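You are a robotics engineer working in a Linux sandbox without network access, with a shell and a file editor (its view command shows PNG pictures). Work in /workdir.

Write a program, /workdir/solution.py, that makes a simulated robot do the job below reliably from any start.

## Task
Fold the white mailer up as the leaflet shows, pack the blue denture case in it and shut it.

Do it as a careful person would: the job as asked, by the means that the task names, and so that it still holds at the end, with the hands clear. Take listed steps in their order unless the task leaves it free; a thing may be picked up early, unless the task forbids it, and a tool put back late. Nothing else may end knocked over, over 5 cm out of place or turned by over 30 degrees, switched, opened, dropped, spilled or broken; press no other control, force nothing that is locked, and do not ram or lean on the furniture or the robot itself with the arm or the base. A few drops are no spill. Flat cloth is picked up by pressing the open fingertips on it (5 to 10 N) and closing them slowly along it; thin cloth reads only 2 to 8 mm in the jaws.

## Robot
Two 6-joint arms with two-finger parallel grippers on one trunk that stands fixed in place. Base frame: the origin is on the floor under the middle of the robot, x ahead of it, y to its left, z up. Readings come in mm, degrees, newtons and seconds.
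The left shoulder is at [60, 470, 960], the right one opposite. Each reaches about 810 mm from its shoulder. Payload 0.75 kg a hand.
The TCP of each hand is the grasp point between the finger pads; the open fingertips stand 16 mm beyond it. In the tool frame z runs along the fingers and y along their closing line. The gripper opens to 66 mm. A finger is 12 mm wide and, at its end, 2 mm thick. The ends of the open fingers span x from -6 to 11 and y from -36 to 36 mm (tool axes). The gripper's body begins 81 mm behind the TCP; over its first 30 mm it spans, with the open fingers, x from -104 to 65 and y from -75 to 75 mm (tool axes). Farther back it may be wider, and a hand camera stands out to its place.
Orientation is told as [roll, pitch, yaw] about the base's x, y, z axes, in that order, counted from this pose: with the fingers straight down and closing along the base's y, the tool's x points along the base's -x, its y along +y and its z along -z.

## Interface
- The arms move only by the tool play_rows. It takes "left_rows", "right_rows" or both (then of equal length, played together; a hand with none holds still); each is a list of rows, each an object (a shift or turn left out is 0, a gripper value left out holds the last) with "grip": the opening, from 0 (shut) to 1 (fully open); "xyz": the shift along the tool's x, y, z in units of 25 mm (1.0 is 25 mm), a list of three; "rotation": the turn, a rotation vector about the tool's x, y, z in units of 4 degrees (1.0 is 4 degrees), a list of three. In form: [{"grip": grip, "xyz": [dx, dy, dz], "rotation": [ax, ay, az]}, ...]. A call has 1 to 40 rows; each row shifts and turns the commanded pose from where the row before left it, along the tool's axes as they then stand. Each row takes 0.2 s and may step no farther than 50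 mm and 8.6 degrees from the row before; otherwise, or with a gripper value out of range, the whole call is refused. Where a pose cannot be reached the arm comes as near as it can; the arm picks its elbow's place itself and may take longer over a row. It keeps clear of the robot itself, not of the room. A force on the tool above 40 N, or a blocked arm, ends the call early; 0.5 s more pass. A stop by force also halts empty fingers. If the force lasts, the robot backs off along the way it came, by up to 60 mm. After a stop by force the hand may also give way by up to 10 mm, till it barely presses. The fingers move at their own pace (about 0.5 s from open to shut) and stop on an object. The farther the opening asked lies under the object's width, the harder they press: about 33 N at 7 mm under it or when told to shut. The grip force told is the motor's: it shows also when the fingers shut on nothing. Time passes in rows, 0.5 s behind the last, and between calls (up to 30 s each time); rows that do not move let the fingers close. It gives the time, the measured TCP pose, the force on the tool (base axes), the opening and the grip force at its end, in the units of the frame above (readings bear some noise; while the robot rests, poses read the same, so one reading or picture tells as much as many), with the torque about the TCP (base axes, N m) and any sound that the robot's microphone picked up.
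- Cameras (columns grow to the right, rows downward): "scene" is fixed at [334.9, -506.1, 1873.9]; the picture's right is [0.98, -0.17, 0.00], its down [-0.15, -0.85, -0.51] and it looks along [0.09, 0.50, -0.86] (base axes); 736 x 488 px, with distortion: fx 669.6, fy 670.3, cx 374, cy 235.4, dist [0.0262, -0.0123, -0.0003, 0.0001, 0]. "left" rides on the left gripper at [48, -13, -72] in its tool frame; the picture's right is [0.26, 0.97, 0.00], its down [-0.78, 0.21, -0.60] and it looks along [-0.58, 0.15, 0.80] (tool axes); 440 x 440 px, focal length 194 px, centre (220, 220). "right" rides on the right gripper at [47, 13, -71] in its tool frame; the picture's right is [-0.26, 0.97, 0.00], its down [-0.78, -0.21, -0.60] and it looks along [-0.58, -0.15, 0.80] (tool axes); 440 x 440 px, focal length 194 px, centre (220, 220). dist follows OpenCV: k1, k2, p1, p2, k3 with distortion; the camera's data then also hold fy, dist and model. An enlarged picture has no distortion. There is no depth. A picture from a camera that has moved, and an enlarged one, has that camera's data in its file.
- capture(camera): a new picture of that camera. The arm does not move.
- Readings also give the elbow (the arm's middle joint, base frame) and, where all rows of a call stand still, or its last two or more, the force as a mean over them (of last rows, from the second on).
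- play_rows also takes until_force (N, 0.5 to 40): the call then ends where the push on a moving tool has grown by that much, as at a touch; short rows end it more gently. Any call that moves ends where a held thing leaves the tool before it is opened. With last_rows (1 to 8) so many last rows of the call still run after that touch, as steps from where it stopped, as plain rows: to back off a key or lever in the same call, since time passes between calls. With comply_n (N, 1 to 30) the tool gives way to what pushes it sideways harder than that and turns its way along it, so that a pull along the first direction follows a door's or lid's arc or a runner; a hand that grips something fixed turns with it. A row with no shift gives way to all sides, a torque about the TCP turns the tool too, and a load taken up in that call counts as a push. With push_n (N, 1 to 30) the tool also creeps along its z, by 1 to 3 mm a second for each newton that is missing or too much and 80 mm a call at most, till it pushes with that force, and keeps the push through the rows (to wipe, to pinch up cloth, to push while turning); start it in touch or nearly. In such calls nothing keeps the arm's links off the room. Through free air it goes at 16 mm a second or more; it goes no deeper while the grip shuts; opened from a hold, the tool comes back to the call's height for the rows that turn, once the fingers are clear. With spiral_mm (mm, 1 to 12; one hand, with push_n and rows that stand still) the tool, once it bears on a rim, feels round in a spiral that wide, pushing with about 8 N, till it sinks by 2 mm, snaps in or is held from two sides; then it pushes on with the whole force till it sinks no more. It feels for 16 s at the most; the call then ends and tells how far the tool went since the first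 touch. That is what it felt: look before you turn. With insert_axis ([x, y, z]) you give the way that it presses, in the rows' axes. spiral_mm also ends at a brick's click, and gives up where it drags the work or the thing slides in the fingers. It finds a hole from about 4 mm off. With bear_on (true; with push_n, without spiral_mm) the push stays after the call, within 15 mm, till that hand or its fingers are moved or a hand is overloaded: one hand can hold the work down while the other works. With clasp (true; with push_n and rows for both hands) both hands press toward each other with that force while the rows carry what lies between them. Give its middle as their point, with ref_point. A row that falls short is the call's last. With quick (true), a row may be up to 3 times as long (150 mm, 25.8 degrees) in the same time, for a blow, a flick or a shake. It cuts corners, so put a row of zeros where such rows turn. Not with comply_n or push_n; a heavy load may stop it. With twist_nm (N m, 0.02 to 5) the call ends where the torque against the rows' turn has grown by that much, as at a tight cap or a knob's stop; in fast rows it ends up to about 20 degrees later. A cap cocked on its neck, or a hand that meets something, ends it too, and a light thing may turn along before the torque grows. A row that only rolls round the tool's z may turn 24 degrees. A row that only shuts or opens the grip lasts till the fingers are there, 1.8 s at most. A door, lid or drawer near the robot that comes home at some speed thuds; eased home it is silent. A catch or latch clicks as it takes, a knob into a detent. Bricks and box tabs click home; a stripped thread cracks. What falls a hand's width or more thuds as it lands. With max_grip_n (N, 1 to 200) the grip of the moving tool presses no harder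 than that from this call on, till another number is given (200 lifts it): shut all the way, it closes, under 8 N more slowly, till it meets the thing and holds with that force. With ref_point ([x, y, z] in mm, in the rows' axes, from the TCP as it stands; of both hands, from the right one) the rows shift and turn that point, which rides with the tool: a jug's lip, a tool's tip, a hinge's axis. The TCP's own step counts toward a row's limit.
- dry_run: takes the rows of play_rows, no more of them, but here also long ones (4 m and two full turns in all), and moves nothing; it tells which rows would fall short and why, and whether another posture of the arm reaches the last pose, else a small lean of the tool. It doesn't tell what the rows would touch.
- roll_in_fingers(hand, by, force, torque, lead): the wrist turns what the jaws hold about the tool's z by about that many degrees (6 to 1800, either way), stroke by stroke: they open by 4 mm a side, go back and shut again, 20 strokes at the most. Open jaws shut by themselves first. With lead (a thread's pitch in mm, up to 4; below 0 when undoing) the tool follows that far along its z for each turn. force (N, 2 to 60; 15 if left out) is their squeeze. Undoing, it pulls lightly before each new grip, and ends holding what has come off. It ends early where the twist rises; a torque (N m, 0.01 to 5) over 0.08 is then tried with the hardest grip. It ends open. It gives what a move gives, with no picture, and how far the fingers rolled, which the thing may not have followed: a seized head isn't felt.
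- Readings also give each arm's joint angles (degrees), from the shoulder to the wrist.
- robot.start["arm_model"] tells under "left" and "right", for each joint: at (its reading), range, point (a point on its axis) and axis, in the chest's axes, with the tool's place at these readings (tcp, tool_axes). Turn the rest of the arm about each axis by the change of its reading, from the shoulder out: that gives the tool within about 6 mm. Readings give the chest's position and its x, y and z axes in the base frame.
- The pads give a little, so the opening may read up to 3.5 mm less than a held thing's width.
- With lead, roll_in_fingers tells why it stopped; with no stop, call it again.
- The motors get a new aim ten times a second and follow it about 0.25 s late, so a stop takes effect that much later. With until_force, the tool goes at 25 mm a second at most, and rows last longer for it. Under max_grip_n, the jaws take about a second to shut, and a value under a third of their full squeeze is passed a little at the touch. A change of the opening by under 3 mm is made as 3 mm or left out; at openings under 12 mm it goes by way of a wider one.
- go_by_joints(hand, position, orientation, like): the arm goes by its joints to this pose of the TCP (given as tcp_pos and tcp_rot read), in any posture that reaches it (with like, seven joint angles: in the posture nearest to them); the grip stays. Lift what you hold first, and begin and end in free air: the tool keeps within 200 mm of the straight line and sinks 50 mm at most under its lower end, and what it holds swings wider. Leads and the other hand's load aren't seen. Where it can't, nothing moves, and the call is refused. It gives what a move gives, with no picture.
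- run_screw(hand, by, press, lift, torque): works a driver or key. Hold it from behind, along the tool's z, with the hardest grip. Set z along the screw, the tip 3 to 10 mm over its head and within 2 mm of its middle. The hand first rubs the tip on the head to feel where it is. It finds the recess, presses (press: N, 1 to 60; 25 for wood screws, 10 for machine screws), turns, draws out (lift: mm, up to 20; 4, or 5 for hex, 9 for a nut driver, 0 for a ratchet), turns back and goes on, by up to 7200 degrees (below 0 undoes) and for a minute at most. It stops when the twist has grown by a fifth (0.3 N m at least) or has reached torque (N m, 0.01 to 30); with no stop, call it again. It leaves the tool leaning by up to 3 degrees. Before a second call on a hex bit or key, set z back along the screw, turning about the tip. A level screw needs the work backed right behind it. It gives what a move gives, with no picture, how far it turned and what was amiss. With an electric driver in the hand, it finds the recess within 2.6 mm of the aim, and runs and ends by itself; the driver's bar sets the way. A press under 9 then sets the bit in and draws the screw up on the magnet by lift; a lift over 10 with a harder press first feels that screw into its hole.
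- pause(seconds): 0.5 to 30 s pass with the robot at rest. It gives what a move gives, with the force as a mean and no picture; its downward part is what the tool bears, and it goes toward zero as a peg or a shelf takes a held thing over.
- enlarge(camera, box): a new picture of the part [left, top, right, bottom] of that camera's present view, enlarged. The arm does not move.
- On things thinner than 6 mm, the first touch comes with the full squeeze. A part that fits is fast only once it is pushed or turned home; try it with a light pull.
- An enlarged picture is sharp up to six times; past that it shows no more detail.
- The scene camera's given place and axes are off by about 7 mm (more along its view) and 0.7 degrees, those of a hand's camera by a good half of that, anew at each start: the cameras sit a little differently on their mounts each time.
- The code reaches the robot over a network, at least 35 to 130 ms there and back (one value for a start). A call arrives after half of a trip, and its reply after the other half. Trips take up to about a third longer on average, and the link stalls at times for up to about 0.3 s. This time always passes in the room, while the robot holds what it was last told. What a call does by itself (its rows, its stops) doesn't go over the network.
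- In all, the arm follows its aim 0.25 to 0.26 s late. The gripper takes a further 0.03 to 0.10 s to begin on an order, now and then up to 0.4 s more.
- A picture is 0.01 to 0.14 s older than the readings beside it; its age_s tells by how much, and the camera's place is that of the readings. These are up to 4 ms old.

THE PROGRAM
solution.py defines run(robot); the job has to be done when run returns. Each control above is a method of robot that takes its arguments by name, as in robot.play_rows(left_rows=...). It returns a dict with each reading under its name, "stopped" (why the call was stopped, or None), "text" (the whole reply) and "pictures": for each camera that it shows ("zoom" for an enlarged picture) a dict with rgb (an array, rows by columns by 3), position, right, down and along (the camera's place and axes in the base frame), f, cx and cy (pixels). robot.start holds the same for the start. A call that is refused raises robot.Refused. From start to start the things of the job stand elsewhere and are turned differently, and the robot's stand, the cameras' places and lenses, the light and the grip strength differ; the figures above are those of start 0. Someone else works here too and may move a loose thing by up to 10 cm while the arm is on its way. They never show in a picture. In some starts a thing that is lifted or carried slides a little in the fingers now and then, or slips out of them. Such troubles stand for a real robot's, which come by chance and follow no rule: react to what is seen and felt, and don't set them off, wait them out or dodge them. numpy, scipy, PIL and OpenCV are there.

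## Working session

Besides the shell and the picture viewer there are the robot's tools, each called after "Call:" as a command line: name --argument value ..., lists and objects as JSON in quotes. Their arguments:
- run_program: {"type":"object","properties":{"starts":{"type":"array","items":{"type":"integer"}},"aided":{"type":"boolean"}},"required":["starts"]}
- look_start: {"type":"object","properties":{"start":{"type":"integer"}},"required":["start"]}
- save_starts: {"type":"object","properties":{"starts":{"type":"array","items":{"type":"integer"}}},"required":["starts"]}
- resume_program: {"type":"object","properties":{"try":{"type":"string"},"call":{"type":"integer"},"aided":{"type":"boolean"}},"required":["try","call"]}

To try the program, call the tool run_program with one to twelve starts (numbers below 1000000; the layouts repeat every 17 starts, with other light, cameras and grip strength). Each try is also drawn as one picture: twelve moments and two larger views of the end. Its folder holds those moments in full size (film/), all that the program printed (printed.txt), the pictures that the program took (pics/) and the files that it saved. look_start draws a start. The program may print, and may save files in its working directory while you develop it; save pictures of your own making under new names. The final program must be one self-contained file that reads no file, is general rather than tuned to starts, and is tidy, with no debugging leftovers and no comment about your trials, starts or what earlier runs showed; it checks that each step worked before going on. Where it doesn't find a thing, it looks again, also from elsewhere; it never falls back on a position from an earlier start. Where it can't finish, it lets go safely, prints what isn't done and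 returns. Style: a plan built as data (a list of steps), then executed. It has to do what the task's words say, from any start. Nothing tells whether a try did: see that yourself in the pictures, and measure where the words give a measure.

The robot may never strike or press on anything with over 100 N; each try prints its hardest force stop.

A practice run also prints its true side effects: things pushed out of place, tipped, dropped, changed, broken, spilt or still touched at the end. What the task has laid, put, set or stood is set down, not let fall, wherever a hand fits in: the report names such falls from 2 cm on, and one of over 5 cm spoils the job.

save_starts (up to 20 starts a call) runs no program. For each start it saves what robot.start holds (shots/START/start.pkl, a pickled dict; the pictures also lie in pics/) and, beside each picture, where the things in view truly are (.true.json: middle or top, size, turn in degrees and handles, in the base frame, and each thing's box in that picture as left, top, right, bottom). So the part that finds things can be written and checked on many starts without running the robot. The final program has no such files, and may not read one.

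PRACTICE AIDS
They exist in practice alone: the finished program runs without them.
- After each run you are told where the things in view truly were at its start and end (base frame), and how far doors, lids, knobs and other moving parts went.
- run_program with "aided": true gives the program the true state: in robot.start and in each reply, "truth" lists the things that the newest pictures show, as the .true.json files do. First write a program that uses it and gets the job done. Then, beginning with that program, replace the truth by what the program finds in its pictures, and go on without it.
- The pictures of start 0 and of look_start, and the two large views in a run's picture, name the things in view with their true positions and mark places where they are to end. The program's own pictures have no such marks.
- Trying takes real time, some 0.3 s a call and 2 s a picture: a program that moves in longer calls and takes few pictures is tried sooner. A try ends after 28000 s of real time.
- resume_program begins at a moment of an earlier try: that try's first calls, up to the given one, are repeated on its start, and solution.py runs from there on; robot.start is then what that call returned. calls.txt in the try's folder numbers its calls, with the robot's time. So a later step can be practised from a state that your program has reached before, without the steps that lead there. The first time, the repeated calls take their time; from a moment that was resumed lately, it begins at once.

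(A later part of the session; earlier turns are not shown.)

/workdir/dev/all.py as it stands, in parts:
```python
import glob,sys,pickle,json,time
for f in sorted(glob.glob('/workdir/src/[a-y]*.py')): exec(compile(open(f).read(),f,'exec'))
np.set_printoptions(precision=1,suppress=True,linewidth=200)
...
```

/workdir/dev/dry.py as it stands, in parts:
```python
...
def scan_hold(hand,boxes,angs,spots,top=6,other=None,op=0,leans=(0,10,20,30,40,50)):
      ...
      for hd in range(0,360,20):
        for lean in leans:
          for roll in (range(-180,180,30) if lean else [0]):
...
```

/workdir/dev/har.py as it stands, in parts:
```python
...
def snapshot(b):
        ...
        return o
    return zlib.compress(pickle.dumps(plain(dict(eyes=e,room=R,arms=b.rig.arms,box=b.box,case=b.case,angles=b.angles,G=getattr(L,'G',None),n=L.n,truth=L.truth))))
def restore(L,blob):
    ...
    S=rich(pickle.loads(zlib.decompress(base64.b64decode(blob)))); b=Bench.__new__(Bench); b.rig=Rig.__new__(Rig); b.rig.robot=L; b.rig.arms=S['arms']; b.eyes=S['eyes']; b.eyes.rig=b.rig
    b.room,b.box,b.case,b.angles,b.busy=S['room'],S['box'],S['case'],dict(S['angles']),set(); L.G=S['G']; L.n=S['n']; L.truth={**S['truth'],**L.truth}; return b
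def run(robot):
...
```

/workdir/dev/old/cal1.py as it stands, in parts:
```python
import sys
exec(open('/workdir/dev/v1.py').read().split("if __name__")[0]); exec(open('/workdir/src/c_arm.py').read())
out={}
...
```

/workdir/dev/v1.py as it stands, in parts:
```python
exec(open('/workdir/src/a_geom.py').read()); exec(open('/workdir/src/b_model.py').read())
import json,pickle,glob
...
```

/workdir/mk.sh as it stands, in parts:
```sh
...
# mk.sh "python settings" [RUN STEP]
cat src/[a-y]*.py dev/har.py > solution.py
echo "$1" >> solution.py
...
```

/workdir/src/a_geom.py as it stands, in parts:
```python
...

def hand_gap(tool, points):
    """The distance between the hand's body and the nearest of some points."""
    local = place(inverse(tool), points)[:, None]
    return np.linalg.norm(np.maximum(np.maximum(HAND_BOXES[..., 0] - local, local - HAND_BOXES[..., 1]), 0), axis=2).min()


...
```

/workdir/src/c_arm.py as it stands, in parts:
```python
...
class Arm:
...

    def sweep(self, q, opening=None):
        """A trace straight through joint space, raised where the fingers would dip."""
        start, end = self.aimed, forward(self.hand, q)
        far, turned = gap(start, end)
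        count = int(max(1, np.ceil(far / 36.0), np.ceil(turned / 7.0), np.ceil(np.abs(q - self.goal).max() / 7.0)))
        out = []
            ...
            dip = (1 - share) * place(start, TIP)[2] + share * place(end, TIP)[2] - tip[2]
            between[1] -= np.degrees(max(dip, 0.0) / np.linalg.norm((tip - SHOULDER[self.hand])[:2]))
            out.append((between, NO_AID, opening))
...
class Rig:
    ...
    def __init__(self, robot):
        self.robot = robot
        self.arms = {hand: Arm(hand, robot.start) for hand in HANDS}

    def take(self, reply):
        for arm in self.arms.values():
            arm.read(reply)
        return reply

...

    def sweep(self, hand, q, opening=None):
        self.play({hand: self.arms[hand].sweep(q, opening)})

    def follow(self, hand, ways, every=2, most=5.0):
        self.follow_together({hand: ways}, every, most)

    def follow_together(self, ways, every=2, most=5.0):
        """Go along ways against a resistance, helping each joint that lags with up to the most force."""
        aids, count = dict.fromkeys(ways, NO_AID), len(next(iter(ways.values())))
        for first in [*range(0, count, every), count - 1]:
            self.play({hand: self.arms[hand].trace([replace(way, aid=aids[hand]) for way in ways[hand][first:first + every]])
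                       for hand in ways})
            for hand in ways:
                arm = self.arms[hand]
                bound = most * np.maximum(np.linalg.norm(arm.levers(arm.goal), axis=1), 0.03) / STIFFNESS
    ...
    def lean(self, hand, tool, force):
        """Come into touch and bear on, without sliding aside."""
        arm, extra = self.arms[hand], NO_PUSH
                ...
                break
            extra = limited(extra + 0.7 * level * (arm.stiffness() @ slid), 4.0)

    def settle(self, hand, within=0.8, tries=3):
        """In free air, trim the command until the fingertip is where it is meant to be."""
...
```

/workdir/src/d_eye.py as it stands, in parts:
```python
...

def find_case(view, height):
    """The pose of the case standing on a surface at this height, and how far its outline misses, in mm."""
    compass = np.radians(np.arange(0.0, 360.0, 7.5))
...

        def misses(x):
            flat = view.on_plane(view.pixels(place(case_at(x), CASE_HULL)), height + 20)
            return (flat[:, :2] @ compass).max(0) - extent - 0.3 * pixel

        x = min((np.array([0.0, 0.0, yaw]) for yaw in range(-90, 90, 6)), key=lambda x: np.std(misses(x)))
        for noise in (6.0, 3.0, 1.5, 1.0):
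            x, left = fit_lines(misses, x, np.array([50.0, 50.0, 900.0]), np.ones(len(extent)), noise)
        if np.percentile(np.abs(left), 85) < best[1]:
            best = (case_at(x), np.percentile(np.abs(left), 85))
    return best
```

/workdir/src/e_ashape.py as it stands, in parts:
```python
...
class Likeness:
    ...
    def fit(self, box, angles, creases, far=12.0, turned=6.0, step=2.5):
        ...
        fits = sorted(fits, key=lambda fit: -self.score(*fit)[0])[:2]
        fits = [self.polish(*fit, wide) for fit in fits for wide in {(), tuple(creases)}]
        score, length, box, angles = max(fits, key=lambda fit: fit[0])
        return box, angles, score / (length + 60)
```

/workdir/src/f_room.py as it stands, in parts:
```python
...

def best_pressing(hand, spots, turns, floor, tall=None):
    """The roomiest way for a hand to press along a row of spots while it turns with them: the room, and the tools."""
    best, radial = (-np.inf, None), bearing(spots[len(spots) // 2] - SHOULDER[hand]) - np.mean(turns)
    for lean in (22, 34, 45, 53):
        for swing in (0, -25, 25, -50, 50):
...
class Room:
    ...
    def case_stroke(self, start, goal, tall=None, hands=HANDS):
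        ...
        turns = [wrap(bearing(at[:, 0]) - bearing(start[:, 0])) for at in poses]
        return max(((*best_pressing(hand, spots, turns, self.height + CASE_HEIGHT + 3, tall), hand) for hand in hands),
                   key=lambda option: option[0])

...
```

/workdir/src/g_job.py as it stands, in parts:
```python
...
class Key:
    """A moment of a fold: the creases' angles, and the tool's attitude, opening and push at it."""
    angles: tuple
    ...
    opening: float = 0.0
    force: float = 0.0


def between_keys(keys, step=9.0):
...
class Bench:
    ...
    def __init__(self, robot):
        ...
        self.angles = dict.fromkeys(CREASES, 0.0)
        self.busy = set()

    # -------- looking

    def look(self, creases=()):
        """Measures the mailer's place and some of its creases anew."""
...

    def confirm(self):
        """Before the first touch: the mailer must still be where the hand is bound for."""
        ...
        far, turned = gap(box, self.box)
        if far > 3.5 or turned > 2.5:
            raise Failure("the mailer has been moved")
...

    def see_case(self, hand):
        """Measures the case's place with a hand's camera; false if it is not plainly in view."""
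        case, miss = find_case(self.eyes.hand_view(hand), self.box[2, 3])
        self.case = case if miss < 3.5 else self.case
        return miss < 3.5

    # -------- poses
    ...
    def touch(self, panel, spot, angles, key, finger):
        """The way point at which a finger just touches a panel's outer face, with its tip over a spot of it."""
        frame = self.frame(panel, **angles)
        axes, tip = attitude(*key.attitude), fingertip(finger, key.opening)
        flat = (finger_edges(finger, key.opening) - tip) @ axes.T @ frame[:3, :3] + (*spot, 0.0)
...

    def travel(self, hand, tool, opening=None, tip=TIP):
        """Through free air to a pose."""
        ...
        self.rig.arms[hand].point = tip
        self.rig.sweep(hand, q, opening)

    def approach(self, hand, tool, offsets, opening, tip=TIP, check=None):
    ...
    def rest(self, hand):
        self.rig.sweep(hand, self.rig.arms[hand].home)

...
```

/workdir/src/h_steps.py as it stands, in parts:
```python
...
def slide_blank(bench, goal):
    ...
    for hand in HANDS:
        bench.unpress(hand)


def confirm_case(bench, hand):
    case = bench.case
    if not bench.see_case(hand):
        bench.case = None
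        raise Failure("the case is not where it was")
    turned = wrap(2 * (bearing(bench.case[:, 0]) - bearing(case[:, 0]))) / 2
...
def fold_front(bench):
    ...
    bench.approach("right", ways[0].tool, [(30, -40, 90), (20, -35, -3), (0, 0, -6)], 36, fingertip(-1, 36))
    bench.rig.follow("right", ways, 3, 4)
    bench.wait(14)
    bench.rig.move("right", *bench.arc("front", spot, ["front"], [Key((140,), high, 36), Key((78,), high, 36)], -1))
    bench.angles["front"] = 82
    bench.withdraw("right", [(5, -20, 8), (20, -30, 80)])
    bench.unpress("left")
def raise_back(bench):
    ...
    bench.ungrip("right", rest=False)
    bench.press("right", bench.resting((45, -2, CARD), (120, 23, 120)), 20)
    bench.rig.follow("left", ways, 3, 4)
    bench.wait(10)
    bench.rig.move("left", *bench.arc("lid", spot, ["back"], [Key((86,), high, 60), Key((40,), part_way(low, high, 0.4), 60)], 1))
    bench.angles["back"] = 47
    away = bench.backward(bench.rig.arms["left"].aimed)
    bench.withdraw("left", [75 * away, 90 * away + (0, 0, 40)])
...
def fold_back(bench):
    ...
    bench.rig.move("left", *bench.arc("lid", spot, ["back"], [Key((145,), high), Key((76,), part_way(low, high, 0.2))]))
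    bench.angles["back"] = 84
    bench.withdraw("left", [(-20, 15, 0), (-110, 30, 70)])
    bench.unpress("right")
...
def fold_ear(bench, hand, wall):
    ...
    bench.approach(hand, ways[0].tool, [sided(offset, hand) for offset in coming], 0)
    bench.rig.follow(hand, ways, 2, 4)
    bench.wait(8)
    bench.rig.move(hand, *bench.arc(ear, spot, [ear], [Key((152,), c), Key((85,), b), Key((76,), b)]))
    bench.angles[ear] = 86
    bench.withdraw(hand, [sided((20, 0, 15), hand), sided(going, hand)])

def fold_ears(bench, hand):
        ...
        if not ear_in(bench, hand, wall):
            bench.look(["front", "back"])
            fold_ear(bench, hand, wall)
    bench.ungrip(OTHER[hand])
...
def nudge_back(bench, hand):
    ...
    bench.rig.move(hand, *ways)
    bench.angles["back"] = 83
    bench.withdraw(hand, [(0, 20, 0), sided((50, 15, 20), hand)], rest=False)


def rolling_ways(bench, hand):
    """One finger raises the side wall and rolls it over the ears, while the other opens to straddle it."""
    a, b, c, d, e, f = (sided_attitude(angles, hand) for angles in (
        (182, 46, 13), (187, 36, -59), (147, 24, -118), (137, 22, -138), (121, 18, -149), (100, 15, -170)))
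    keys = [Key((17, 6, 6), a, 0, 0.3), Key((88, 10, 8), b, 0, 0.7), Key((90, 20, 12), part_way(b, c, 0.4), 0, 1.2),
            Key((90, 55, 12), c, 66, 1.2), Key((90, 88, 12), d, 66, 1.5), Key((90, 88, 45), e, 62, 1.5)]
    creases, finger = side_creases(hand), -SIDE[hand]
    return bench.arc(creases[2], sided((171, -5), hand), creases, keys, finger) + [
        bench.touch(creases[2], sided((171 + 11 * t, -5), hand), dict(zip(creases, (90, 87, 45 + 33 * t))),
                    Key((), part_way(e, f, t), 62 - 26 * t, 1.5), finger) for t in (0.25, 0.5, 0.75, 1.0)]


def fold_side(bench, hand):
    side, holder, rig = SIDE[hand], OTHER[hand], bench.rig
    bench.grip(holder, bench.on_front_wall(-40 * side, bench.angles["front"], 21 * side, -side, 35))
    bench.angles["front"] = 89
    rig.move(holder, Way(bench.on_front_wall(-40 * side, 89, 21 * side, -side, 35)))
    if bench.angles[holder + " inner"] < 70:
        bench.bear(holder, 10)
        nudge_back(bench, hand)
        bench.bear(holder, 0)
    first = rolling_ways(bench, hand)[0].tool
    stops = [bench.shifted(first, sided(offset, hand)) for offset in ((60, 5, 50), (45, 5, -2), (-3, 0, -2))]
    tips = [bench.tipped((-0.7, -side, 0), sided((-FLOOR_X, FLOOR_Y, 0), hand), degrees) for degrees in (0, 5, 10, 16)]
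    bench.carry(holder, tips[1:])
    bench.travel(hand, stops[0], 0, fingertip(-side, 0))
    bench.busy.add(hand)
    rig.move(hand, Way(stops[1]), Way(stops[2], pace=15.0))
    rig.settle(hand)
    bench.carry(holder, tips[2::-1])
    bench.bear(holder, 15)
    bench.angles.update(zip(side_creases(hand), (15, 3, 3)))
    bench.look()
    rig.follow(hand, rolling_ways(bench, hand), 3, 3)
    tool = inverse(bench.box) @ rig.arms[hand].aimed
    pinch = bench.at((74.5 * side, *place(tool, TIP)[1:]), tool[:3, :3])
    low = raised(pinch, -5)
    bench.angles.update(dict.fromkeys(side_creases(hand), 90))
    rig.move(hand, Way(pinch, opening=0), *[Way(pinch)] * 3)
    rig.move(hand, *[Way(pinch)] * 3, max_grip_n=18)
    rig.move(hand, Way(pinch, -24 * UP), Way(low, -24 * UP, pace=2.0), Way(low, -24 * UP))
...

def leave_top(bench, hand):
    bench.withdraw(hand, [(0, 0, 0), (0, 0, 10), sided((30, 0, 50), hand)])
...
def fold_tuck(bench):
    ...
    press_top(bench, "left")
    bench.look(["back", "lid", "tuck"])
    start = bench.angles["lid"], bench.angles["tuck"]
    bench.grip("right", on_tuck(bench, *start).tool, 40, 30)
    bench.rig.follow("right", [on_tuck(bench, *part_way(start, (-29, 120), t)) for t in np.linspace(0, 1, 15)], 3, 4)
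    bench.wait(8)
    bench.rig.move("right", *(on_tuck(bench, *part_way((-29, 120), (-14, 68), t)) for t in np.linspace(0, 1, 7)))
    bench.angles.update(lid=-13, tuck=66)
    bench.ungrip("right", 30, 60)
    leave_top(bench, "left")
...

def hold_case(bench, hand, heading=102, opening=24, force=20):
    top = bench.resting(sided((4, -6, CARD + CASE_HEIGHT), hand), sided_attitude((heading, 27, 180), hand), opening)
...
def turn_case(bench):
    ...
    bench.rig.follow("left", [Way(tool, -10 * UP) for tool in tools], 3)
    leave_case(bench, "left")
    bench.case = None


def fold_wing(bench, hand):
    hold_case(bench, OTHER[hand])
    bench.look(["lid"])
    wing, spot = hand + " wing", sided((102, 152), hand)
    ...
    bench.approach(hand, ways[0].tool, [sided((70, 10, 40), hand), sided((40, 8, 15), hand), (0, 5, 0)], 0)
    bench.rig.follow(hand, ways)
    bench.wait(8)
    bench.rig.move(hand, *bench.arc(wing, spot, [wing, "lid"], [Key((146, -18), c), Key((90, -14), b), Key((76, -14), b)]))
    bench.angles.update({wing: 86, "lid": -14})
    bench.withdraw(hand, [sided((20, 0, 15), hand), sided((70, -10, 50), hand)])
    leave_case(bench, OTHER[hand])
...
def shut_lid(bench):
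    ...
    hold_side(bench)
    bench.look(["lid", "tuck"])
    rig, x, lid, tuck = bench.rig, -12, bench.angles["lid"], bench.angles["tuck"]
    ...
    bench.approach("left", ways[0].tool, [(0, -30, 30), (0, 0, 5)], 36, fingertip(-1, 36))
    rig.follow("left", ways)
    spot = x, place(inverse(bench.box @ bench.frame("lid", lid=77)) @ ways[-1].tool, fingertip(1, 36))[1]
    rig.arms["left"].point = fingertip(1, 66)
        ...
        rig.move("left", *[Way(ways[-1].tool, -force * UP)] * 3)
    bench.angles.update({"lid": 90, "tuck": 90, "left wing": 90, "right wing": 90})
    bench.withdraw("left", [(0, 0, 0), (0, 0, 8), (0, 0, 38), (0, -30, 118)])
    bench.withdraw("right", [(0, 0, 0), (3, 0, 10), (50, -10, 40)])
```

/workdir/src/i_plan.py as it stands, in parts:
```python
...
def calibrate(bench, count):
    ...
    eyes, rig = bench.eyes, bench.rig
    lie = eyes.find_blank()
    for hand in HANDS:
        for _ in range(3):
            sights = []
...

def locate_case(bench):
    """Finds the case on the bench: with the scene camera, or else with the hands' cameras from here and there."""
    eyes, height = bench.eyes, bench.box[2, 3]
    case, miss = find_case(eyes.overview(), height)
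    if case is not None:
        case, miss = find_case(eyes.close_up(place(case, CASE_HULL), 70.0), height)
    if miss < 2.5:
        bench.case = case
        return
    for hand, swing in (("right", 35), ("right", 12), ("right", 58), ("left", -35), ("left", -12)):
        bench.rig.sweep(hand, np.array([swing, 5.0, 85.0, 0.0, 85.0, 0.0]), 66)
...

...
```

```bash
cd /workdir && cat /tmp/a.txt; dev/pp.sh 052_start0 12 12 r | head -48; dev/pp.sh 052_start16 12 12 r | tail -32
```

```text
==== 12 roll the left wall over its ears at call 332
[340] grip<fold_side 
[341] grip<fold_side front=78 M=(393,53,742,-80,0)
[342] fold_side front=88 M=(393,54,742,-80,1)
[343] bear<fold_side M=(392,53,741,-80,0)
[344] travel<approach M=(392,53,742,-80,0)
[348] nudge_back<fold_side l:e[0.1 0 0.4] F[2 5 -1] back=92
[349] withdraw<nudge_back l:e[-0.8 1.6 0.2] F[2 4 -2] back=82
[350] bear<fold_side front=89 M=(392,55,743,-80,1)
[351] carry<fold_side front=91 back=81 ro=8 rt=3 ri=2 M=(397,53,772,-82,15)
[352] travel<fold_side M=(396,53,772,-82,16)
[353] fold_side l:e[-0.1 -0.9 0.8] F[-1 -2 2] M=(396,53,771,-82,15)
[357] carry<fold_side l:e[-1.1 1 0.4] F[0 0 -4] lo=15 lt=8 li=7 front=87 back=80 ro=1 rt=1 ri=1 M=(397,52,744,-82,2)
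[358] bear<fold_side l:e[-1.5 1.5 0.5] F[-1 -1 -3] lo=14 M=(398,50,742,-81,0)
[360] follow<fold_side l:e[-2.3 1.1 -0.9] F[-1 -1 -3] lo=28 lt=10 li=9 front=86 M=(398,49,742,-81,0)
[361] follow<fold_side l:e[-0.1 2 0.7] F[-1 0 -2] lo=54 front=88 M=(397,50,742,-81,1)
[362] follow<fold_side l:e[0.3 -0.7 -0.2] F[-3 -2 -0] lo=82 lt=7 li=6 front=87 M=(397,50,742,-80,0)
[363] follow<fold_side l:e[0 -0 -2.3] F[-2 1 -2] lo=91 lt=19 li=12 lbe=91
[364] follow<fold_side l:e[4.5 1.9 4.9] F[-3 -0 2] w49 lo=90 lt=42 li=13 lbe=90 M=(397,50,741,-80,0)
[365] follow<fold_side l:e[0.1 0.8 1.4] F[-3 -0 4] w66 lt=64 li=19
[366] follow<fold_side l:e[-1.7 0.6 0.3] F[-3 -2 3] w66 lt=67 li=45 back=81
[367] follow<fold_side l:e[-2.1 0.5 -1.3] F[-3 -2 4] w63 lt=70 li=68
[368] follow<fold_side l:e[-1.3 0.7 -0.2] F[-3 -0 1] w43 li=89 back=82
[369] follow<fold_side l:e[-0.3 0.8 -0.1] F[-2 -2 2] w36 lo=89 lfe=89 li=95 lbe=89 M=(397,50,742,-80,0)
[370] follow<fold_side l:e[-0.5 0.6 -0.1] F[-1 -2 2] w36 
[371] fold_side l:e[-0.9 -0.7 -0.1] F[-5 -4 6] w8 lo=90 lfe=90 li=110 lbe=90 M=(396,50,741,-80,0)
[372] fold_side l:e[-0.8 -0.8 -0.1] F[-5 -4 6] w9 
[373] fold_side l:e[-0.8 -2.1 -3.2] F[2 3 20] w9 lt=71 li=109
[374] fold_side l:e[-0.8 2.7 -2.6] F[-0 -1 1] w30 lo=89 lfe=89 lt=64 li=104 lbe=89 M=(396,50,742,-80,0)
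[375] withdraw<fold_side l:e[-1.3 4.9 -1.8] F[4 2 -2] w30 lo=51 lt=40 li=62 lbe=87 M=(395,51,742,-79,0)
[377] approach<press_top l:e[-2.6 1 -1.5] F[-2 -2 2] lo=52 lt=44 li=71
[381] lean<press_top l:e[1.6 -1 3.5] F[-2 -2 7] lt=45 li=74 lbe=89 M=(395,51,741,-79,0)
[382] lean<press_top l:e[2.4 -0.7 3.3] F[2 0 14] lo=53 lt=42 li=77 lbe=91
[383] lean<press_top l:e[2.8 -0.9 2.7] F[2 3 19] lo=54 lt=38 li=82 lbe=92
[384] withdraw<leave_top l:e[0.8 0.6 0.6] F[3 2 -2] lo=51 lt=40 li=62 lbe=89 M=(395,51,742,-79,0)
[386] ungrip<fold_side front=81 M=(395,51,741,-80,0)
[387] withdraw<ungrip 
[396] grip<fold_side 
[397] grip<fold_side front=80 back=81 M=(395,51,742,-80,0)
[398] fold_side front=88 M=(394,51,742,-80,0)
[399] bear<fold_side front=89 M=(394,51,741,-80,0)
[400] travel<approach M=(394,51,742,-80,0)
[405] nudge_back<fold_side l:e[0 0.4 -1.2] F[2 5 -2] back=91
[406] withdraw<nudge_back l:e[-0.2 2.9 -1.2] F[2 4 -2] back=82
[407] bear<fold_side M=(394,54,743,-80,1)
[408] carry<fold_side front=91 back=81 ro=8 rt=3 ri=2 M=(399,49,771,-82,15)
[409] travel<fold_side front=92 M=(398,49,771,-82,15)
[410] fold_side l:e[-0.2 -1.5 0.8] F[-2 -3 1] 
[375] bear<fold_side 
[381] nudge_back<fold_side l:e[0 -2.6 -0.3] F[3 6 -2] lw=7 front=89 lid=2 back=93 M=(395,56,742,-79,1)
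[382] withdraw<nudge_back l:e[1.7 -5.2 -0 ] F[2 4 -0] lw=4 front=88 lid=1 back=82 M=(395,56,742,-79,0)
[383] bear<fold_side M=(395,57,742,-79,0)
[384] carry<fold_side ri=2 rt=3 ro=8 front=91 rbe=88 back=81 M=(398,56,771,-80,15)
[386] fold_side l:e[-1 -3.6 -2.4] F[-2 -2 1] M=(398,56,770,-80,15)
[390] carry<fold_side l:e[0.2 -0.8 1.8] F[-0 0 1] ri=1 rt=1 ro=1 front=88 lt=8 li=7 lo=17 M=(397,57,743,-80,1)
[391] bear<fold_side l:e[0.5 -0.6 1.7] F[-1 -0 0] front=86 lt=9 li=8 lo=18 M=(398,57,742,-80,0)
[393] follow<fold_side l:e[-0.4 -0.2 -0.1] F[-1 1 -3] lo=31 M=(397,57,742,-80,0)
[394] follow<fold_side l:e[-0.5 -0.4 -0.7] F[-2 1 -3] front=89 lo=55 M=(397,57,744,-79,3)
[395] follow<fold_side l:e[-0 -0.8 0.1] F[-4 -2 1] front=86 back=80 lt=8 li=7 lo=82 M=(397,57,742,-79,0)
[396] follow<fold_side l:e[-1.8 0.2 0.1] F[-3 -0 -1] lbe=91 lt=16 li=12 lo=91
[397] follow<fold_side l:e[4.4 2.7 5.9] F[-1 1 3] w50 lbe=92 lt=41 lfe=94 li=13 M=(397,57,741,-79,0)
[398] follow<fold_side l:e[-0.9 1.2 0.1] F[-2 -1 4] w66 front=85 lbe=90 lt=64 lfe=92 li=19 lo=90
[399] follow<fold_side l:e[-2.8 0.9 -1.3] F[-3 -1 4] w66 back=81 lt=68 li=46
[400] follow<fold_side l:e[-1.7 0.8 -0.1] F[-3 -1 3] w63 lt=71 li=64
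[401] follow<fold_side l:e[-1.9 -0 1.1] F[-2 -1 2] w43 back=82 lt=72 li=86 M=(397,57,742,-79,0)
[402] follow<fold_side l:e[-0.7 -1 0.2] F[-2 -1 1] w36 lbe=89 li=94
[403] follow<fold_side l:e[0.1 -0.7 0.2] F[-0 -2 2] w36 lfe=89 li=93 lo=89
[404] fold_side l:e[-1 -1 0.6] F[-1 -1 -1] w9 lbe=90 lt=70 lfe=90 li=110 lo=90
[405] fold_side l:e[-1 -1.4 0.5] F[-1 -1 0] w9 
[406] fold_side l:e[-0.6 -1.6 4.8] F[-3 -1 30] w9 lt=71 li=109 M=(397,57,741,-79,0)
[407] fold_side l:e[-2 2.7 -1 ] F[0 0 0] w30 lbe=89 li=108 M=(397,57,742,-79,0)
[408] withdraw<fold_side l:e[-1.6 0.5 -0.9] F[2 -0 -2] w30 
[412] lean<press_top l:e[1.1 -2 -2.4] F[-3 -2 6] lbe=90 M=(396,57,741,-79,0)
[413] lean<press_top l:e[1.3 -2.1 -3.5] F[-2 0 12] lbe=89 lt=77 li=102
[414] lean<press_top l:e[1.4 -2.2 -3.9] F[0 2 16] lbe=90 lt=81 lfe=89 li=98 >> ['heard: click']
[415] withdraw<leave_top l:e[1.3 -0.9 -1.3] F[2 1 -3] front=88 lbe=89 back=88 M=(396,57,743,-79,2)
[416] rest<withdraw M=(396,57,743,-78,2)
[417] ungrip<fold_side M=(396,57,741,-78,0)
[418] withdraw<ungrip 
==== 13 roll the right wall over its ears at call 420
```

```bash
cd /workdir && export OMP_NUM_THREADS=1 && cat /tmp/a.txt && python3 - <<'P'
def sub(f,a,b,n=1):
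    s=open(f).read(); assert a in s,(f,a); open(f,'w').write(s.replace(a,b) if n==0 else s.replace(a,b,n))
# hand gap with fingers
sub('src/a_geom.py','''def hand_gap(tool, points):
    """The distance between the hand's body and the nearest of some points."""
    local = place(inverse(tool), points)[:, None]
    return np.linalg.norm(np.maximum(np.maximum(HAND_BOXES[..., 0] - local, local - HAND_BOXES[..., 1]), 0), axis=2).min()
''','''def hand_gap(tool, points, opening=None):
    """The distance between the hand's body, with the fingers if their opening is given, and the nearest of some points."""
    boxes, local = HAND_BOXES, place(inverse(tool), points)[:, None]
    if opening is not None:
        boxes = np.vstack([boxes, [[(-12, 17), (-opening / 2 - 12, opening / 2 + 12), (-25, TIP[2])]]])
    return np.linalg.norm(np.maximum(np.maximum(boxes[..., 0] - local, local - boxes[..., 1]), 0), axis=2).min()
''')
sub('src/c_arm.py','''    def sweep(self, q, opening=None):
        """A trace straight through joint space, raised where the fingers would dip."""
        start, end = self.aimed, forward(self.hand, q)
        far, turned = gap(start, end)
        count = int(max(1, np.ceil(far / 36.0),''','''    def sweep(self, q, opening=None, lift=0.0):
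        """A trace straight through joint space, raised where the fingers would dip, and arched by some lift."""
        start, end = self.aimed, forward(self.hand, q)
        far, turned = gap(start, end)
        count = int(max(1, np.ceil((far + 2 * lift) / 36.0),''')
sub('src/c_arm.py','''            between[1] -= np.degrees(max(dip, 0.0) / np''','''            rise = max(dip, 0.0) + lift * max(np.sin(np.pi * share), 0.0) ** 0.7
            between[1] -= np.degrees(rise / np''')
sub('src/c_arm.py','''        self.arms = {hand: Arm(hand, robot.start) for hand in HANDS}

    def take(self, reply):
''','''        self.arms = {hand: Arm(hand, robot.start) for hand in HANDS}
        self.clicks = 0

    def take(self, reply):
        self.clicks += "click" in reply["text"]
''')
sub('src/c_arm.py','''        """Come into touch and bear on, without sliding aside."""''','''        """Come into touch and bear on, without sliding aside; gives the force that keeps it from sliding."""''')
sub('src/c_arm.py','''(arm.stiffness() @ slid), 4.0)
''','''(arm.stiffness() @ slid), 4.0)
        return extra
''')
sub('src/g_job.py','''    """A moment of a fold: the creases' angles, and the tool's attitude, opening and push at it."""''','''    """A moment of a fold: the creases' angles, the tool's attitude, opening and push, and how far out its tip has slid."""''')
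sub('src/g_job.py','''    force: float = 0.0
''','''    force: float = 0.0
    slide: float = 0.0
''')
sub('src/g_job.py','''        frame = self.frame(panel, **angles)
        axes, tip''','''        frame, spot = self.frame(panel, **angles), spot + key.slide * np.array(PANELS[panel][2])
        axes, tip''')
sub('src/g_job.py','''        self.busy = set()
''','''        self.busy, self.latched, self.taken_from = set(), set(), None
''')
sub('src/g_job.py','far > 3.5 or turned > 2.5','far > 4.5 or turned > 3')
sub('src/g_job.py','''    def travel(self, hand, tool, opening=None, tip=TIP):''','''    def sweep(self, hand, q, opening=None):
        """Through free air to a posture, in as low an arch as keeps clear of the mailer."""
        arm, points = self.rig.arms[hand], box_points(self.box, self.angles)
        width = max(arm.width, opening or 0.0)

        def spare(joints):
            links = arm_points(hand, joints)[1][:4, None]
            return min(hand_gap(forward(hand, joints), points, width), np.linalg.norm(links - points, axis=2).min() - ARM_RADIUS)

        wanted = min(22.0, spare(arm.goal) - 2, spare(q) - 2)
        traces = [arm.sweep(q, opening, lift) for lift in (0, 30, 60, 100, 150)]
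        self.rig.play({hand: max(traces, key=lambda trace: min(wanted, *(spare(row[0]) for row in trace)))})

    def travel(self, hand, tool, opening=None, tip=TIP):''')
sub('src/g_job.py','''        self.rig.sweep(hand, q, opening)
''','''        self.sweep(hand, q, opening)
''')
sub('src/g_job.py','''        self.rig.sweep(hand, self.rig.arms[hand].home)''','''        self.sweep(hand, self.rig.arms[hand].home)''')
sub('src/i_plan.py','''    lie = eyes.find_blank()
    for hand in HANDS:''','''    lie = eyes.find_blank()
    bench.box = eyes.lies[lie]
    for hand in HANDS:''')
sub('src/i_plan.py','bench.rig.sweep(hand, np.array([swing','bench.sweep(hand, np.array([swing')
sub('src/f_room.py','for lean in (22, 34, 45, 53):','for lean in leans:')
sub('src/f_room.py','def best_pressing(hand, spots, turns, floor, tall=None):','def best_pressing(hand, spots, turns, floor, tall=None, leans=(22, 34, 45, 53)):')
sub('src/f_room.py','''        return max(((*best_pressing(hand, spots, turns, self.height + CASE_HEIGHT + 3, tall), hand) for hand in hands),
                   key=lambda option: option[0])''','''        return max(((*best_pressing(hand, spots, turns, self.height + CASE_HEIGHT + 3, tall, (22, 34, 45)), hand)
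                    for hand in hands), key=lambda option: option[0])''')
# side wall
s=open('src/h_steps.py').read()
a=s.index('def rolling_ways'); b=s.index('def leave_top')
s=s[:a]+'''def rolling_ways(bench, hand):
    """One finger raises the side wall and rolls it over the ears, while the other opens to straddle it."""
    a, b, c, d, e, f = (sided_attitude(angles, hand) for angles in (
        (182, 46, 13), (187, 36, -59), (147, 24, -118), (137, 22, -138), (121, 18, -149), (100, 15, -170)))
    keys = [Key((17, 6, 6), a, 0, 0.3), Key((88, 10, 8), b, 0, 0.7, -10), Key((90, 20, 10), part_way(b, c, 0.4), 0, 1.6, -17),
            Key((90, 55, 12), c, 66, 2.4, -20), Key((90, 98, 14), d, 66, 4.5, -20), Key((90, 90, 26), d, 66, 1.0, -6),
            Key((90, 90, 45), e, 62, 1.5, -2), Key((90, 90, 74), f, 36, 1.5, -1)]
    creases = side_creases(hand)
    return bench.arc(creases[2], sided((171, -5), hand), creases, keys, -SIDE[hand])


def get_under_side(bench, hand):
    """The mailer is tipped by its front wall, so that a finger gets under the flat side wall."""
    side, holder = SIDE[hand], OTHER[hand]
    first = rolling_ways(bench, hand)[0].tool
    stops = [bench.shifted(first, sided(offset, hand)) for offset in ((60, 5, 50), (45, 5, -2), (-3, 0, -2))]
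    tips = [bench.tipped((-0.7, -side, 0), sided((-FLOOR_X, FLOOR_Y, 0), hand), degrees) for degrees in (0, 5, 10, 16)]
    bench.carry(holder, tips[1:])
    bench.travel(hand, stops[0], 0, fingertip(-side, 0))
    bench.busy.add(hand)
    bench.rig.move(hand, Way(stops[1]), Way(stops[2], pace=15.0))
    bench.rig.settle(hand)
    bench.carry(holder, tips[2::-1])
    bench.bear(holder, 15)
    bench.angles.update(zip(side_creases(hand), (15, 7, 6)))
    bench.look()


def pinch_side(bench, hand):
    """The fingers that straddle the rolled wall pinch it upright and draw its tab down toward the slot."""
    rig, arm, clicks = bench.rig, bench.rig.arms[hand], bench.rig.clicks
    tool = inverse(bench.box) @ arm.aimed
    pinch = bench.at((74.5 * SIDE[hand], *place(tool, TIP)[1:]), tool[:3, :3])
    bench.angles.update(zip(side_creases(hand), LOCKED))
    rig.move(hand, Way(pinch, opening=0), *[Way(pinch)] * 6, max_grip_n=14)
    height = arm.tool[2, 3]
    for force in (10, 17, 23, 29):
        if rig.clicks == clicks and height - arm.tool[2, 3] < 5:
            rig.move(hand, *[Way(pinch, -force * UP)] * 2)
    low = raised(pinch, arm.tool[2, 3] - pinch[2, 3])
    rig.move(hand, Way(low, -5 * UP), Way(low, -5 * UP, opening=30), Way(low, -3 * UP), Way(low), max_grip_n=200)
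    bench.withdraw(hand, [70 * bench.backward(low)], rest=False)


def fold_side(bench, hand):
    side, holder, rig = SIDE[hand], OTHER[hand], bench.rig
    bench.grip(holder, bench.on_front_wall(-40 * side, bench.angles["front"], 21 * side, -side, 35))
    bench.angles["front"] = 89
    rig.move(holder, Way(bench.on_front_wall(-40 * side, 89, 21 * side, -side, 35)))
    if not is_locked(bench.angles, hand):
        bench.latched.discard(hand)
        if bench.angles["back"] < 80:
            bench.bear(holder, 10)
            nudge_back(bench, hand)
            bench.bear(holder, 0)
        get_under_side(bench, hand)
        clicks = rig.clicks
        rig.follow(hand, rolling_ways(bench, hand), 3, 3)
        pinch_side(bench, hand)
        if rig.clicks > clicks:
            bench.latched.add(hand)
    press_top(bench, hand)
    leave_top(bench, hand)
    bench.ungrip(holder)


def press_top(bench, hand):
    """Lay the shut fingers across a side wall's top and press on it, harder and harder until its tab has clicked home."""
    rig, side, axes = bench.rig, SIDE[hand], attitude(*sided_attitude((172, 50, 0), hand))
    edges = (finger_edges(0, 0, np.arange(0, 40, 0.5)) - TIP) @ axes.T + (62 * side, -16, 0)
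    top = bench.at((62 * side, -16, 56.3 - edges[np.abs(side * edges[:, 0] - 75) < 5, 2].min()), axes)
    bench.approach(hand, top, [sided((20, 0, 50), hand), (0, 0, 8)], 0)
    push, clicks = bench.box[:3, :3] @ (-0.2 * side, 0, -1), rig.clicks
    extra = rig.lean(hand, top, 17 * push)
    for force in (22, 27, 32):
        if hand not in bench.latched and rig.clicks == clicks:
            rig.move(hand, *[Way(top, force * push + extra)] * 3)
    if rig.clicks > clicks:
        bench.latched.add(hand)


'''+s[b:]
open('src/h_steps.py','w').write(s)
# case
sub('src/d_eye.py','''def find_case(view, height):
    """The pose of the case standing on a surface at this height, and how far its outline misses, in mm."""''','''def find_case(view, height, hidden=lambda points: np.zeros(len(points), bool)):
    """The pose of the case standing on a surface at this height, and how far the open part of its outline misses, in mm."""''')
sub('src/d_eye.py','''        def misses(x):
            flat = view.on_plane(view.pixels(place(case_at(x), CASE_HULL)), height + 20)
            return (flat[:, :2] @ compass).max(0) - extent - 0.3 * pixel

        x = min((np.array([0.0, 0.0, yaw]) for yaw in range(-90, 90, 6)), key=lambda x: np.std(misses(x)))
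        for noise in (6.0, 3.0, 1.5, 1.0):
            x, left = fit_lines(misses, x, np.array([50.0, 50.0, 900.0]), np.ones(len(extent)), noise)
        if np.percentile(np.abs(left), 85) < best[1]:
            best = (case_at(x), np.percentile(np.abs(left), 85))
    return best''','''        def spans(x):
            return view.on_plane(view.pixels(place(case_at(x), CASE_HULL)), height + 20)[:, :2] @ compass

        def misses(x):
            return spans(x).max(0) - extent - 0.3 * pixel

        x = min((np.array([0.0, 0.0, yaw]) for yaw in range(-90, 90, 6)), key=lambda x: np.std(misses(x)))
        for noise in (6.0, 3.0, 1.5, 1.0):
            shown = ~hidden(place(case_at(x), CASE_HULL))[spans(x).argmax(0)]
            x, left = fit_lines(misses, x, np.array([50.0, 50.0, 900.0]), shown, noise)
        if shown.mean() > 0.4 and np.percentile(np.abs(left[shown]), 85) < best[1]:
            best = (case_at(x), np.percentile(np.abs(left[shown]), 85))
    return best''')
s=open('src/i_plan.py').read()
a=s.index('def locate_case'); b=s.index('def survey')
s=s[:a]+'''def locate_case(bench):
    """Finds the case: with the scene camera, or else with the hands' cameras from here and there."""
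    eyes = bench.eyes
    case = find_case(eyes.overview(), bench.box[2, 3])[0]
    if case is not None and bench.see_case(eyes.close_up(place(case, CASE_HULL), 70.0)):
        return
    for hand, swing in (("right", 35), ("right", 12), ("right", 58), ("left", -35), ("left", -12)):
        bench.sweep(hand, np.array([swing, 5.0, 85.0, 0.0, 85.0, 0.0]), 66)
        found = bench.see_case(eyes.hand_view(hand))
        bench.rest(hand)
        if found:
            return
    raise Failure("the case is not to be seen")


'''+s[b:]
a=s.index('def case_in_box'); b=s.index('# ---------------------------------------------------------------- the plan')
s=s[:a]+'''def side_is_home(bench, hand):
    bench.look([hand + " outer", "back"])
    return is_locked(bench.angles, hand) and hand in bench.latched


def is_packed(bench):
    bench.look()
    locate_case(bench)
    return bench.in_box(bench.case)


def lies_along(bench):
    if not is_packed(bench):
        raise Failure("the case is not in the box")
    extent = place(inverse(bench.box) @ bench.case, CASE_RING)
    return np.abs(extent[:, 0]).max() < 54 and np.abs(extent[:, 1] - 3.5).max() < 36


'''+s[b:]
s=s.replace('folded(78, *side_creases("left"))','side_is_home').replace('folded(78, *side_creases("right"))','side_is_home')
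s=s.replace('step.check(bench)','step.check(bench, *step.arguments)')
s=s.replace('''            if hand in bench.busy:
                tool = arm.tool
''','''            if hand == "right" and bench.taken_from is not None:
                put_case_back(bench)
            if hand in bench.busy:
                tool = arm.tool
''')
open('src/i_plan.py','w').write(s)
sub('src/g_job.py','''    def see_case(self, hand):
        """Measures the case's place with a hand's camera; false if it is not plainly in view."""
        case, miss = find_case(self.eyes.hand_view(hand), self.box[2, 3])
        self.case = case if miss < 3.5 else self.case
        return miss < 3.5
''','''    def in_box(self, case):
        return (np.abs(place(inverse(self.box), case[:3, 3])[:2]) < (FLOOR_X, FLOOR_Y)).all()

    def see_case(self, view):
        """Measures the case's place in a picture; false if it is not plainly in view."""
        def hidden(points):
            return hidden_by_panels(frames_of(self.box, self.angles)[1:], points, view.frame[:3, 3], 1).any(0)

        case, miss = find_case(view, self.box[2, 3], hidden)
        if case is not None and self.in_box(case):
            case, miss = find_case(view, self.box[2, 3] + CARD, hidden)
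        self.case = case if miss < 3.0 else self.case
        return miss < 3.0
''')
sub('src/g_job.py','hidden_by_panels(frames_of(self.box, self.angles)[1:], points, view.frame[:3, 3], 1).any(0)','hidden_by_panels(frames_of(self.box, self.angles), points, view.frame[:3, 3])[1:].any(0)')
sub('src/h_steps.py','''    if not bench.see_case(hand):
        bench.case = None
''','''    if not bench.see_case(bench.eyes.hand_view(hand)):
''')
sub('src/h_steps.py','''    bench.unpress(hand)
    bench.case = None
''','''    bench.unpress(hand)
''')
sub('src/h_steps.py','''    leave_case(bench, "left")
    bench.case = None
''','''    leave_case(bench, "left")
''')
s=open('src/h_steps.py').read()
a=s.index('    bench.case = None\n    if abs(rig.arms'); b=s.index('def hold_case')
s=s[:a]+'''    bench.taken_from = pick
    check_hold(bench)
    rig.move("right", Way(raised(pick, 100)))
    bench.travel("right", bench.shifted(bench.box @ level(0, 3, CARD, 0) @ CASE_GRIP, INTO_BOX[0]))
    bench.look()
    check_hold(bench)
    put = bench.box @ level(0, 3, CARD, 0) @ CASE_GRIP
    rig.move("right", *(Way(bench.shifted(put, offset)) for offset in INTO_BOX[1:]))
    set_case_down(bench, put)
    bench.withdraw("right", [(0, -12, 45), (0, -60, 70)])


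def check_hold(bench):
    if abs(bench.rig.arms["right"].width - CASE_WIDTH) > 6:
        bench.taken_from = None
        raise Failure("the case is not in the fingers")


def set_case_down(bench, tool):
    bench.rig.settle("right")
    bench.rig.move("right", Way(raised(tool, 1), pace=8.0), Way(tool))
    bench.taken_from = None
    bench.rig.move("right", Way(tool, opening=66), Way(tool), Way(tool), max_grip_n=200)


def put_case_back(bench):
    tool = bench.rig.arms["right"].aimed
    bench.rig.move("right", Way(raised(tool, max(0.0, bench.box[2, 3] + 110 - tool[2, 3]))))
    bench.travel("right", raised(bench.taken_from, 100))
    bench.rig.move("right", Way(raised(bench.taken_from, 30)))
    set_case_down(bench, bench.taken_from)


'''+s[b:]
open('src/h_steps.py','w').write(s)
sub('dev/har.py',"set(); L.G=S['G']","set(); b.latched=S.get('latched',{h for h in HANDS if is_locked(b.angles,h)}); b.taken_from=None; b.rig.clicks=0; L.G=S['G']")
sub('dev/har.py',"angles=b.angles,G=","angles=b.angles,latched=b.latched,G=")
P
./mk.sh "USE_TRUTH=False" 052_start0 12
```

```text
4 overhangs [] 267/554 -> 362/603 [0.5 1. ] 0.6 {'front': 7}
6 overhangs [] 303/534 -> 353/589 [0.5 1.1] 0.0 {'front': 6}
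24 fold_ears ['front', 'back'] 358/677 -> 350/678 [ 0.2 -0.6] 0.2 {'lid': -5}
31 check ['lo', 'back'] 431/794 -> 446/831 [-0.4 -0.6] 0.3 {'lo': 42}
46 case_in_box [] 274/570 -> 256/560 [0.1 2.4] -0.1 {}
47 is_packed ['tuck'] 275/570 -> 277/587 [-0.  -0.6] 0.3 {'tuck': 9}
51 is_packed ['tuck'] 259/552 -> 215/551 [-0.5  1.1] -0.0 {'tuck': 4}
052_start16 60 mean [-0.2, -0.13, 0.28, 0.97, 0.48] sd [0.39, 0.72, 0.27, 0.41, 0.04] minq 0.35220346323574375
6 check ['front'] 296/495 -> 304/514 [ 0.5 -0.4] 0.2 {'front': -8}
15 confirm [] 313/631 -> 288/618 [-0.  -0.6] 0.2 {'lid': -6}
28 check ['lo', 'back'] 407/785 -> 392/842 [ 0.2 -1.8] 0.9 {'lo': 17, 'lt': 45}
32 confirm [] 359/717 -> 286/720 [-0.4 -0.6] 0.7 {'lid': 4}
34 check ['lo', 'back'] 453/846 -> 443/851 [-0.  -0.2] -0.3 {'lo': 6}
36 fold_side [] 385/737 -> 321/711 [-1.  -0.5] 0.5 {'lid': -5}
37 check ['lo', 'back'] 464/854 -> 458/851 [-0.1 -0.8] -0.1 {'lo': -14}
052_start0 38 mean [-0.01, -0.53, 0.27, 1.11, 0.49] sd [0.33, 0.36, 0.3, 0.5, 0.04] minq 0.3660983635160693
resume runs/052_start0 call 332 276596
```

```bash
cd /workdir && export OMP_NUM_THREADS=1 && cat > dev/ed.py <<'P'
def sub(f,a,b,n=1):
    f=f if '/' in f else __import__('glob').glob('/workdir/src/'+f+'*.py')[0]
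    s=open(f).read(); assert a in s,(f,a); open(f,'w').write(s.replace(a,b) if n==0 else s.replace(a,b,n))
def cut(f,a,b,new):
    f=f if '/' in f else __import__('glob').glob('/workdir/src/'+f+'*.py')[0]
    s=open(f).read(); i=s.index(a); j=s.index(b,i+1) if b else len(s); open(f,'w').write(s[:i]+new+s[j:])
P
python3 - <<'P'
exec(open('dev/ed.py').read())
cut('g_','    def look(self','    def confirm','''    def expect(self, angles):
        """Notes where some creases are about to go; the next look seeks them over their whole range."""
        self.angles = {**self.angles, **angles}
        self.bent.update(angles)
        self.unsure += [name for name in angles if name not in self.unsure and not name.endswith(("top", "inner"))]

    def look(self):
        """Measures the mailer's place and its creases anew, unless the arms have rested since the last look."""
        if self.seen_at != self.rig.calls:
            self.box, angles, _ = self.eyes.track(self.box, self.angles, self.unsure)
            self.angles = {name: angles[name] if name in self.bent else 0.0 for name in CREASES}
            self.unsure, self.seen_at = [], self.rig.calls

''')
sub('g_','''        self.busy, self.latched, self.taken_from = set(), set(), None
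''','''        self.bent, self.unsure, self.seen_at = set(), [], None
        self.busy, self.latched, self.taken_from = set(), set(), None
''')
sub('c_','self.clicks = 0\n','self.calls = self.clicks = 0\n')
sub('c_','''        self.clicks += "click"''','''        self.calls += 1
        self.clicks += "click"''')
H='h_'
sub(H,'''    bench.rig.follow("right", ways, 3, 4)
    bench.wait(14)
''','''    bench.expect({"front": 80})
    bench.rig.follow("right", ways, 3, 4)
    bench.wait(14)
''')
sub(H,'''    bench.angles["front"] = 82
''','')
sub(H,'''    bench.press("right", bench.resting((45, -2, CARD), (120, 23, 120)), 20)
''','''    bench.press("right", bench.resting((45, -2, CARD), (120, 23, 120)), 20)
    bench.expect({"back": 47})
    bench.bent.add("lid")
''')
sub(H,'''    bench.angles["back"] = 47
''','')
sub(H,'''    bench.rig.follow("left", ways, 3, 4)
    bench.wait(14)
''','''    bench.expect({"back": 81})
    bench.rig.follow("left", ways, 3, 4)
    bench.wait(14)
''')
sub(H,'''    bench.angles["back"] = 84
''','')
sub(H,'''    bench.rig.follow(hand, ways, 2, 4)
    bench.wait(8)
''','''    bench.expect({ear: 90, "back": bench.angles["back"]})
    bench.rig.follow(hand, ways, 2, 4)
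    bench.wait(8)
''')
sub(H,'''    bench.angles[ear] = 86
''','')
sub(H,'''            bench.look(["front", "back"])
''','''            bench.look()
''')
sub(H,'''    bench.angles["back"] = 83
''','''    bench.expect({"back": 82})
''')
sub(H,'''    bench.angles.update(zip(side_creases(hand), (15, 7, 6)))
    bench.look()
''','''    bench.angles.update(zip(side_creases(hand), (15, 7, 6)))
    bench.look()
''')
sub(H,'''    bench.angles.update(zip(side_creases(hand), LOCKED))
''','')
sub(H,'''        clicks = rig.clicks
        rig.follow(hand, rolling_ways(bench, hand), 3, 3)
''','''        clicks, ways = rig.clicks, rolling_ways(bench, hand)
        bench.expect({**dict(zip(side_creases(hand), LOCKED)), "back": 89})
        rig.follow(hand, ways, 3, 3)
''')
sub(H,'''    bench.look(["back", "lid", "tuck"])
''','''    bench.look()
''')
sub(H,'''    bench.rig.follow("right", [on_tuck''','''    bench.expect({"tuck": 66})
    bench.angles["lid"] = -10
    bench.rig.follow("right", [on_tuck''')
sub(H,'''    bench.angles.update(lid=-13, tuck=66)
''','')
sub(H,'bench.look(["lid"])','bench.look()')
sub(H,'''    bench.rig.follow(hand, ways)
    bench.wait(8)
''','''    bench.expect({wing: 86})
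    bench.rig.follow(hand, ways)
    bench.wait(8)
''')
sub(H,'''    bench.angles.update({wing: 86, "lid": -14})
''','')
sub(H,'bench.look(["lid", "tuck"])','bench.look()')
sub(H,'''    rig.follow("left", ways)
    spot''','''    bench.expect({"lid": 90, "tuck": 90, "left wing": 90, "right wing": 90})
    rig.follow("left", ways)
    spot''')
sub(H,'''    bench.angles.update({"lid": 90, "tuck": 90, "left wing": 90, "right wing": 90})
''','')
I='i_'
sub(I,'bench.look(["front", "back"])','bench.look()')
sub(I,'bench.look(creases)','bench.look()')
sub(I,'bench.look([hand + " outer", "back"])','bench.look()')
sub('e_ashape','''        fits = [self.polish(*fit, wide) for fit in fits for wide in {(), tuple(creases)}]
        score, length, box, angles = max(fits, key=lambda fit: fit[0])''','''        fits = [(*self.polish(*fit, wide), wide) for fit in fits for wide in {(), tuple(creases)}]
        score, length, box, angles, _ = max(fits, key=lambda fit: fit[0] - 10 * bool(fit[4]))''')
sub('dev/har.py',"b.rig.clicks=0;","b.rig.clicks=b.rig.calls=0; b.unsure=[]; b.seen_at=None; b.bent=S.get('bent',{k for k,v in b.angles.items() if abs(v)>8}|{'lid'});")
sub('dev/har.py',"latched=b.latched,","latched=b.latched,bent=b.bent,")
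P
./mk.sh "USE_TRUTH=False" 052_start0 12
```

```text
resume runs/052_start0 call 332 276596
```

Call:
resume_program --try "052_start0" --call 332 --aided true

```text
start 0: the program ran to its end; ended at 902 s after 202 calls; force stops 1, the hardest at 45 N; side effects: none; picture: runs/053_start0/film.png
truly, at the start (base frame, mm): white mailer middle [382.0, 44.0, 741.0], turned -44.0 degrees; blue denture case middle [635.0, -128.0, 754.0], turned -31.0 degrees; white mailer inside top [384.0, 47.0, 743.0], turned -44.0 degrees; white mailer left outer wall middle [306.0, 117.0, 741.0], turned to -0.0 degrees (shut 90.0, open 0.0); white mailer left front ear middle [259.0, 57.0, 741.0], turned to -0.0 degrees (shut 90.0, open 0.0); white mailer left wall top middle [285.0, 138.0, 741.0], turned to -0.0 degrees (shut 90.0, open 0.0); white mailer left inner wall middle [264.0, 158.0, 741.0], turned to -0.0 degrees (shut 90.0, open 0.0); white mailer left back ear middle [365.0, 166.0, 741.0], turned to 0.0 degrees (shut 90.0, open 0.0); white mailer front wall middle [327.0, -12.0, 741.0], turned to 0.0 degrees (shut 90.0, open 0.0); white mailer back wall middle [436.0, 100.0, 741.0], turned to -0.0 degrees (shut 90.0, open 0.0); white mailer left lid wing middle [428.0, 215.0, 741.0], turned to 0.0 degrees (shut 90.0, open 0.0); white mailer right front ear middle [398.0, -79.0, 741.0], turned to -0.0 degrees (shut 90.0, open 0.0); white mailer right outer wall middle [457.0, -30.0, 741.0], turned to -0.0 degrees (shut 90.0, open 0.0); white mailer lid middle [489.0, 154.0, 741.0], turned to -0.0 degrees (shut 90.0, open 0.0); white mailer right back ear middle [505.0, 31.0, 741.0], turned to 0.0 degrees (shut 90.0, open 0.0); white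 mailer right wall top middle [478.0, -50.0, 741.0], turned to -0.0 degrees (shut 90.0, open 0.0)
truly, at the end (base frame, mm): white mailer middle [390.0, 37.0, 741.0], turned -86.0 degrees; blue denture case middle [635.0, -128.0, 754.0], turned -31.0 degrees; white mailer inside top [394.0, 38.0, 743.0], turned -86.0 degrees; white mailer left lid wing middle [436.0, 127.0, 845.0], turned to 3.6 degrees (shut 90.0, open 0.0); white mailer tuck flap middle [444.0, 41.0, 917.0], turned to 0.0 degrees (shut 90.0, open 0.0); white mailer left wall top middle [385.0, 112.0, 795.0], turned to 90.4 degrees (shut 90.0, open 0.0); white mailer left outer wall middle [384.0, 116.0, 768.0], turned to 89.5 degrees (shut 90.0, open 0.0); white mailer left front ear middle [356.0, 110.0, 766.0], turned to 89.4 degrees (shut 90.0, open 0.0); white mailer left inner wall middle [385.0, 108.0, 769.0], turned to 88.9 degrees (shut 90.0, open 0.0); white mailer left back ear middle [414.0, 114.0, 767.0], turned to 89.4 degrees (shut 90.0, open 0.0); white mailer lid middle [443.0, 41.0, 844.0], turned to 0.2 degrees (shut 90.0, open 0.0); leaflet middle [673.0, 336.0, 873.0], turned -55.0 degrees; white mailer front wall middle [339.0, 33.0, 768.0], turned to 90.5 degrees (shut 90.0, open 0.0); white mailer back wall middle [442.0, 41.0, 768.0], turned to 89.0 degrees (shut 90.0, open 0.0)
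truly, parts that move: white mailer left outer wall turns from 90 (shut) to 0 (open) degrees: -0 at the start, -0 to 90.6 on the way, 89.5 at the end; white mailer left front ear turns from 90 (shut) to 0 (open) degrees: -0 at the start, -2.1 to 154.4 on the way, 89.4 at the end; white mailer left wall top turns from 90 (shut) to 0 (open) degrees: -0 at the start, -0 to 90.5 on the way, 90.4 at the end; white mailer left inner wall turns from 90 (shut) to 0 (open) degrees: -0 at the start, -0 to 107.9 on the way, 88.9 at the end; white mailer left back ear turns from 90 (shut) to 0 (open) degrees: 0 at the start, -7.1 to 150.4 on the way, 89.4 at the end; white mailer front wall turns from 90 (shut) to 0 (open) degrees: 0 at the start, 0 to 135.4 on the way, 90.5 at the end; white mailer back wall turns from 90 (shut) to 0 (open) degrees: -0 at the start, -0 to 139.6 on the way, 89 at the end; white mailer left lid wing turns from 90 (shut) to 0 (open) degrees: 0 at the start, 0 to 14.7 on the way, 3.6 at the end
                                                                                                                                                                                                                                                                                                                                                                                                                                                                                                                                                                                                                                                                                                                                                                                                                                                                                                                                                                                                                                                                                                                                                                                                                                                                                                                                                                                                                          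                                                                                                                                                                                                                                                                                                                                                                                                                                                                                                                                                                                                                                                                                                                                                                                                                                                                                 
12@332 13@390x3 FAILED roll the right wall over its ears: an arm was stopped on its way | calls 534 t 902 cpu 15 | 437:stopped in row 3 (right hand): the force on the to 484:stopped in row 7 (right hand): the held thing left 529:stopped in row 6 (right hand): the held thing left
```

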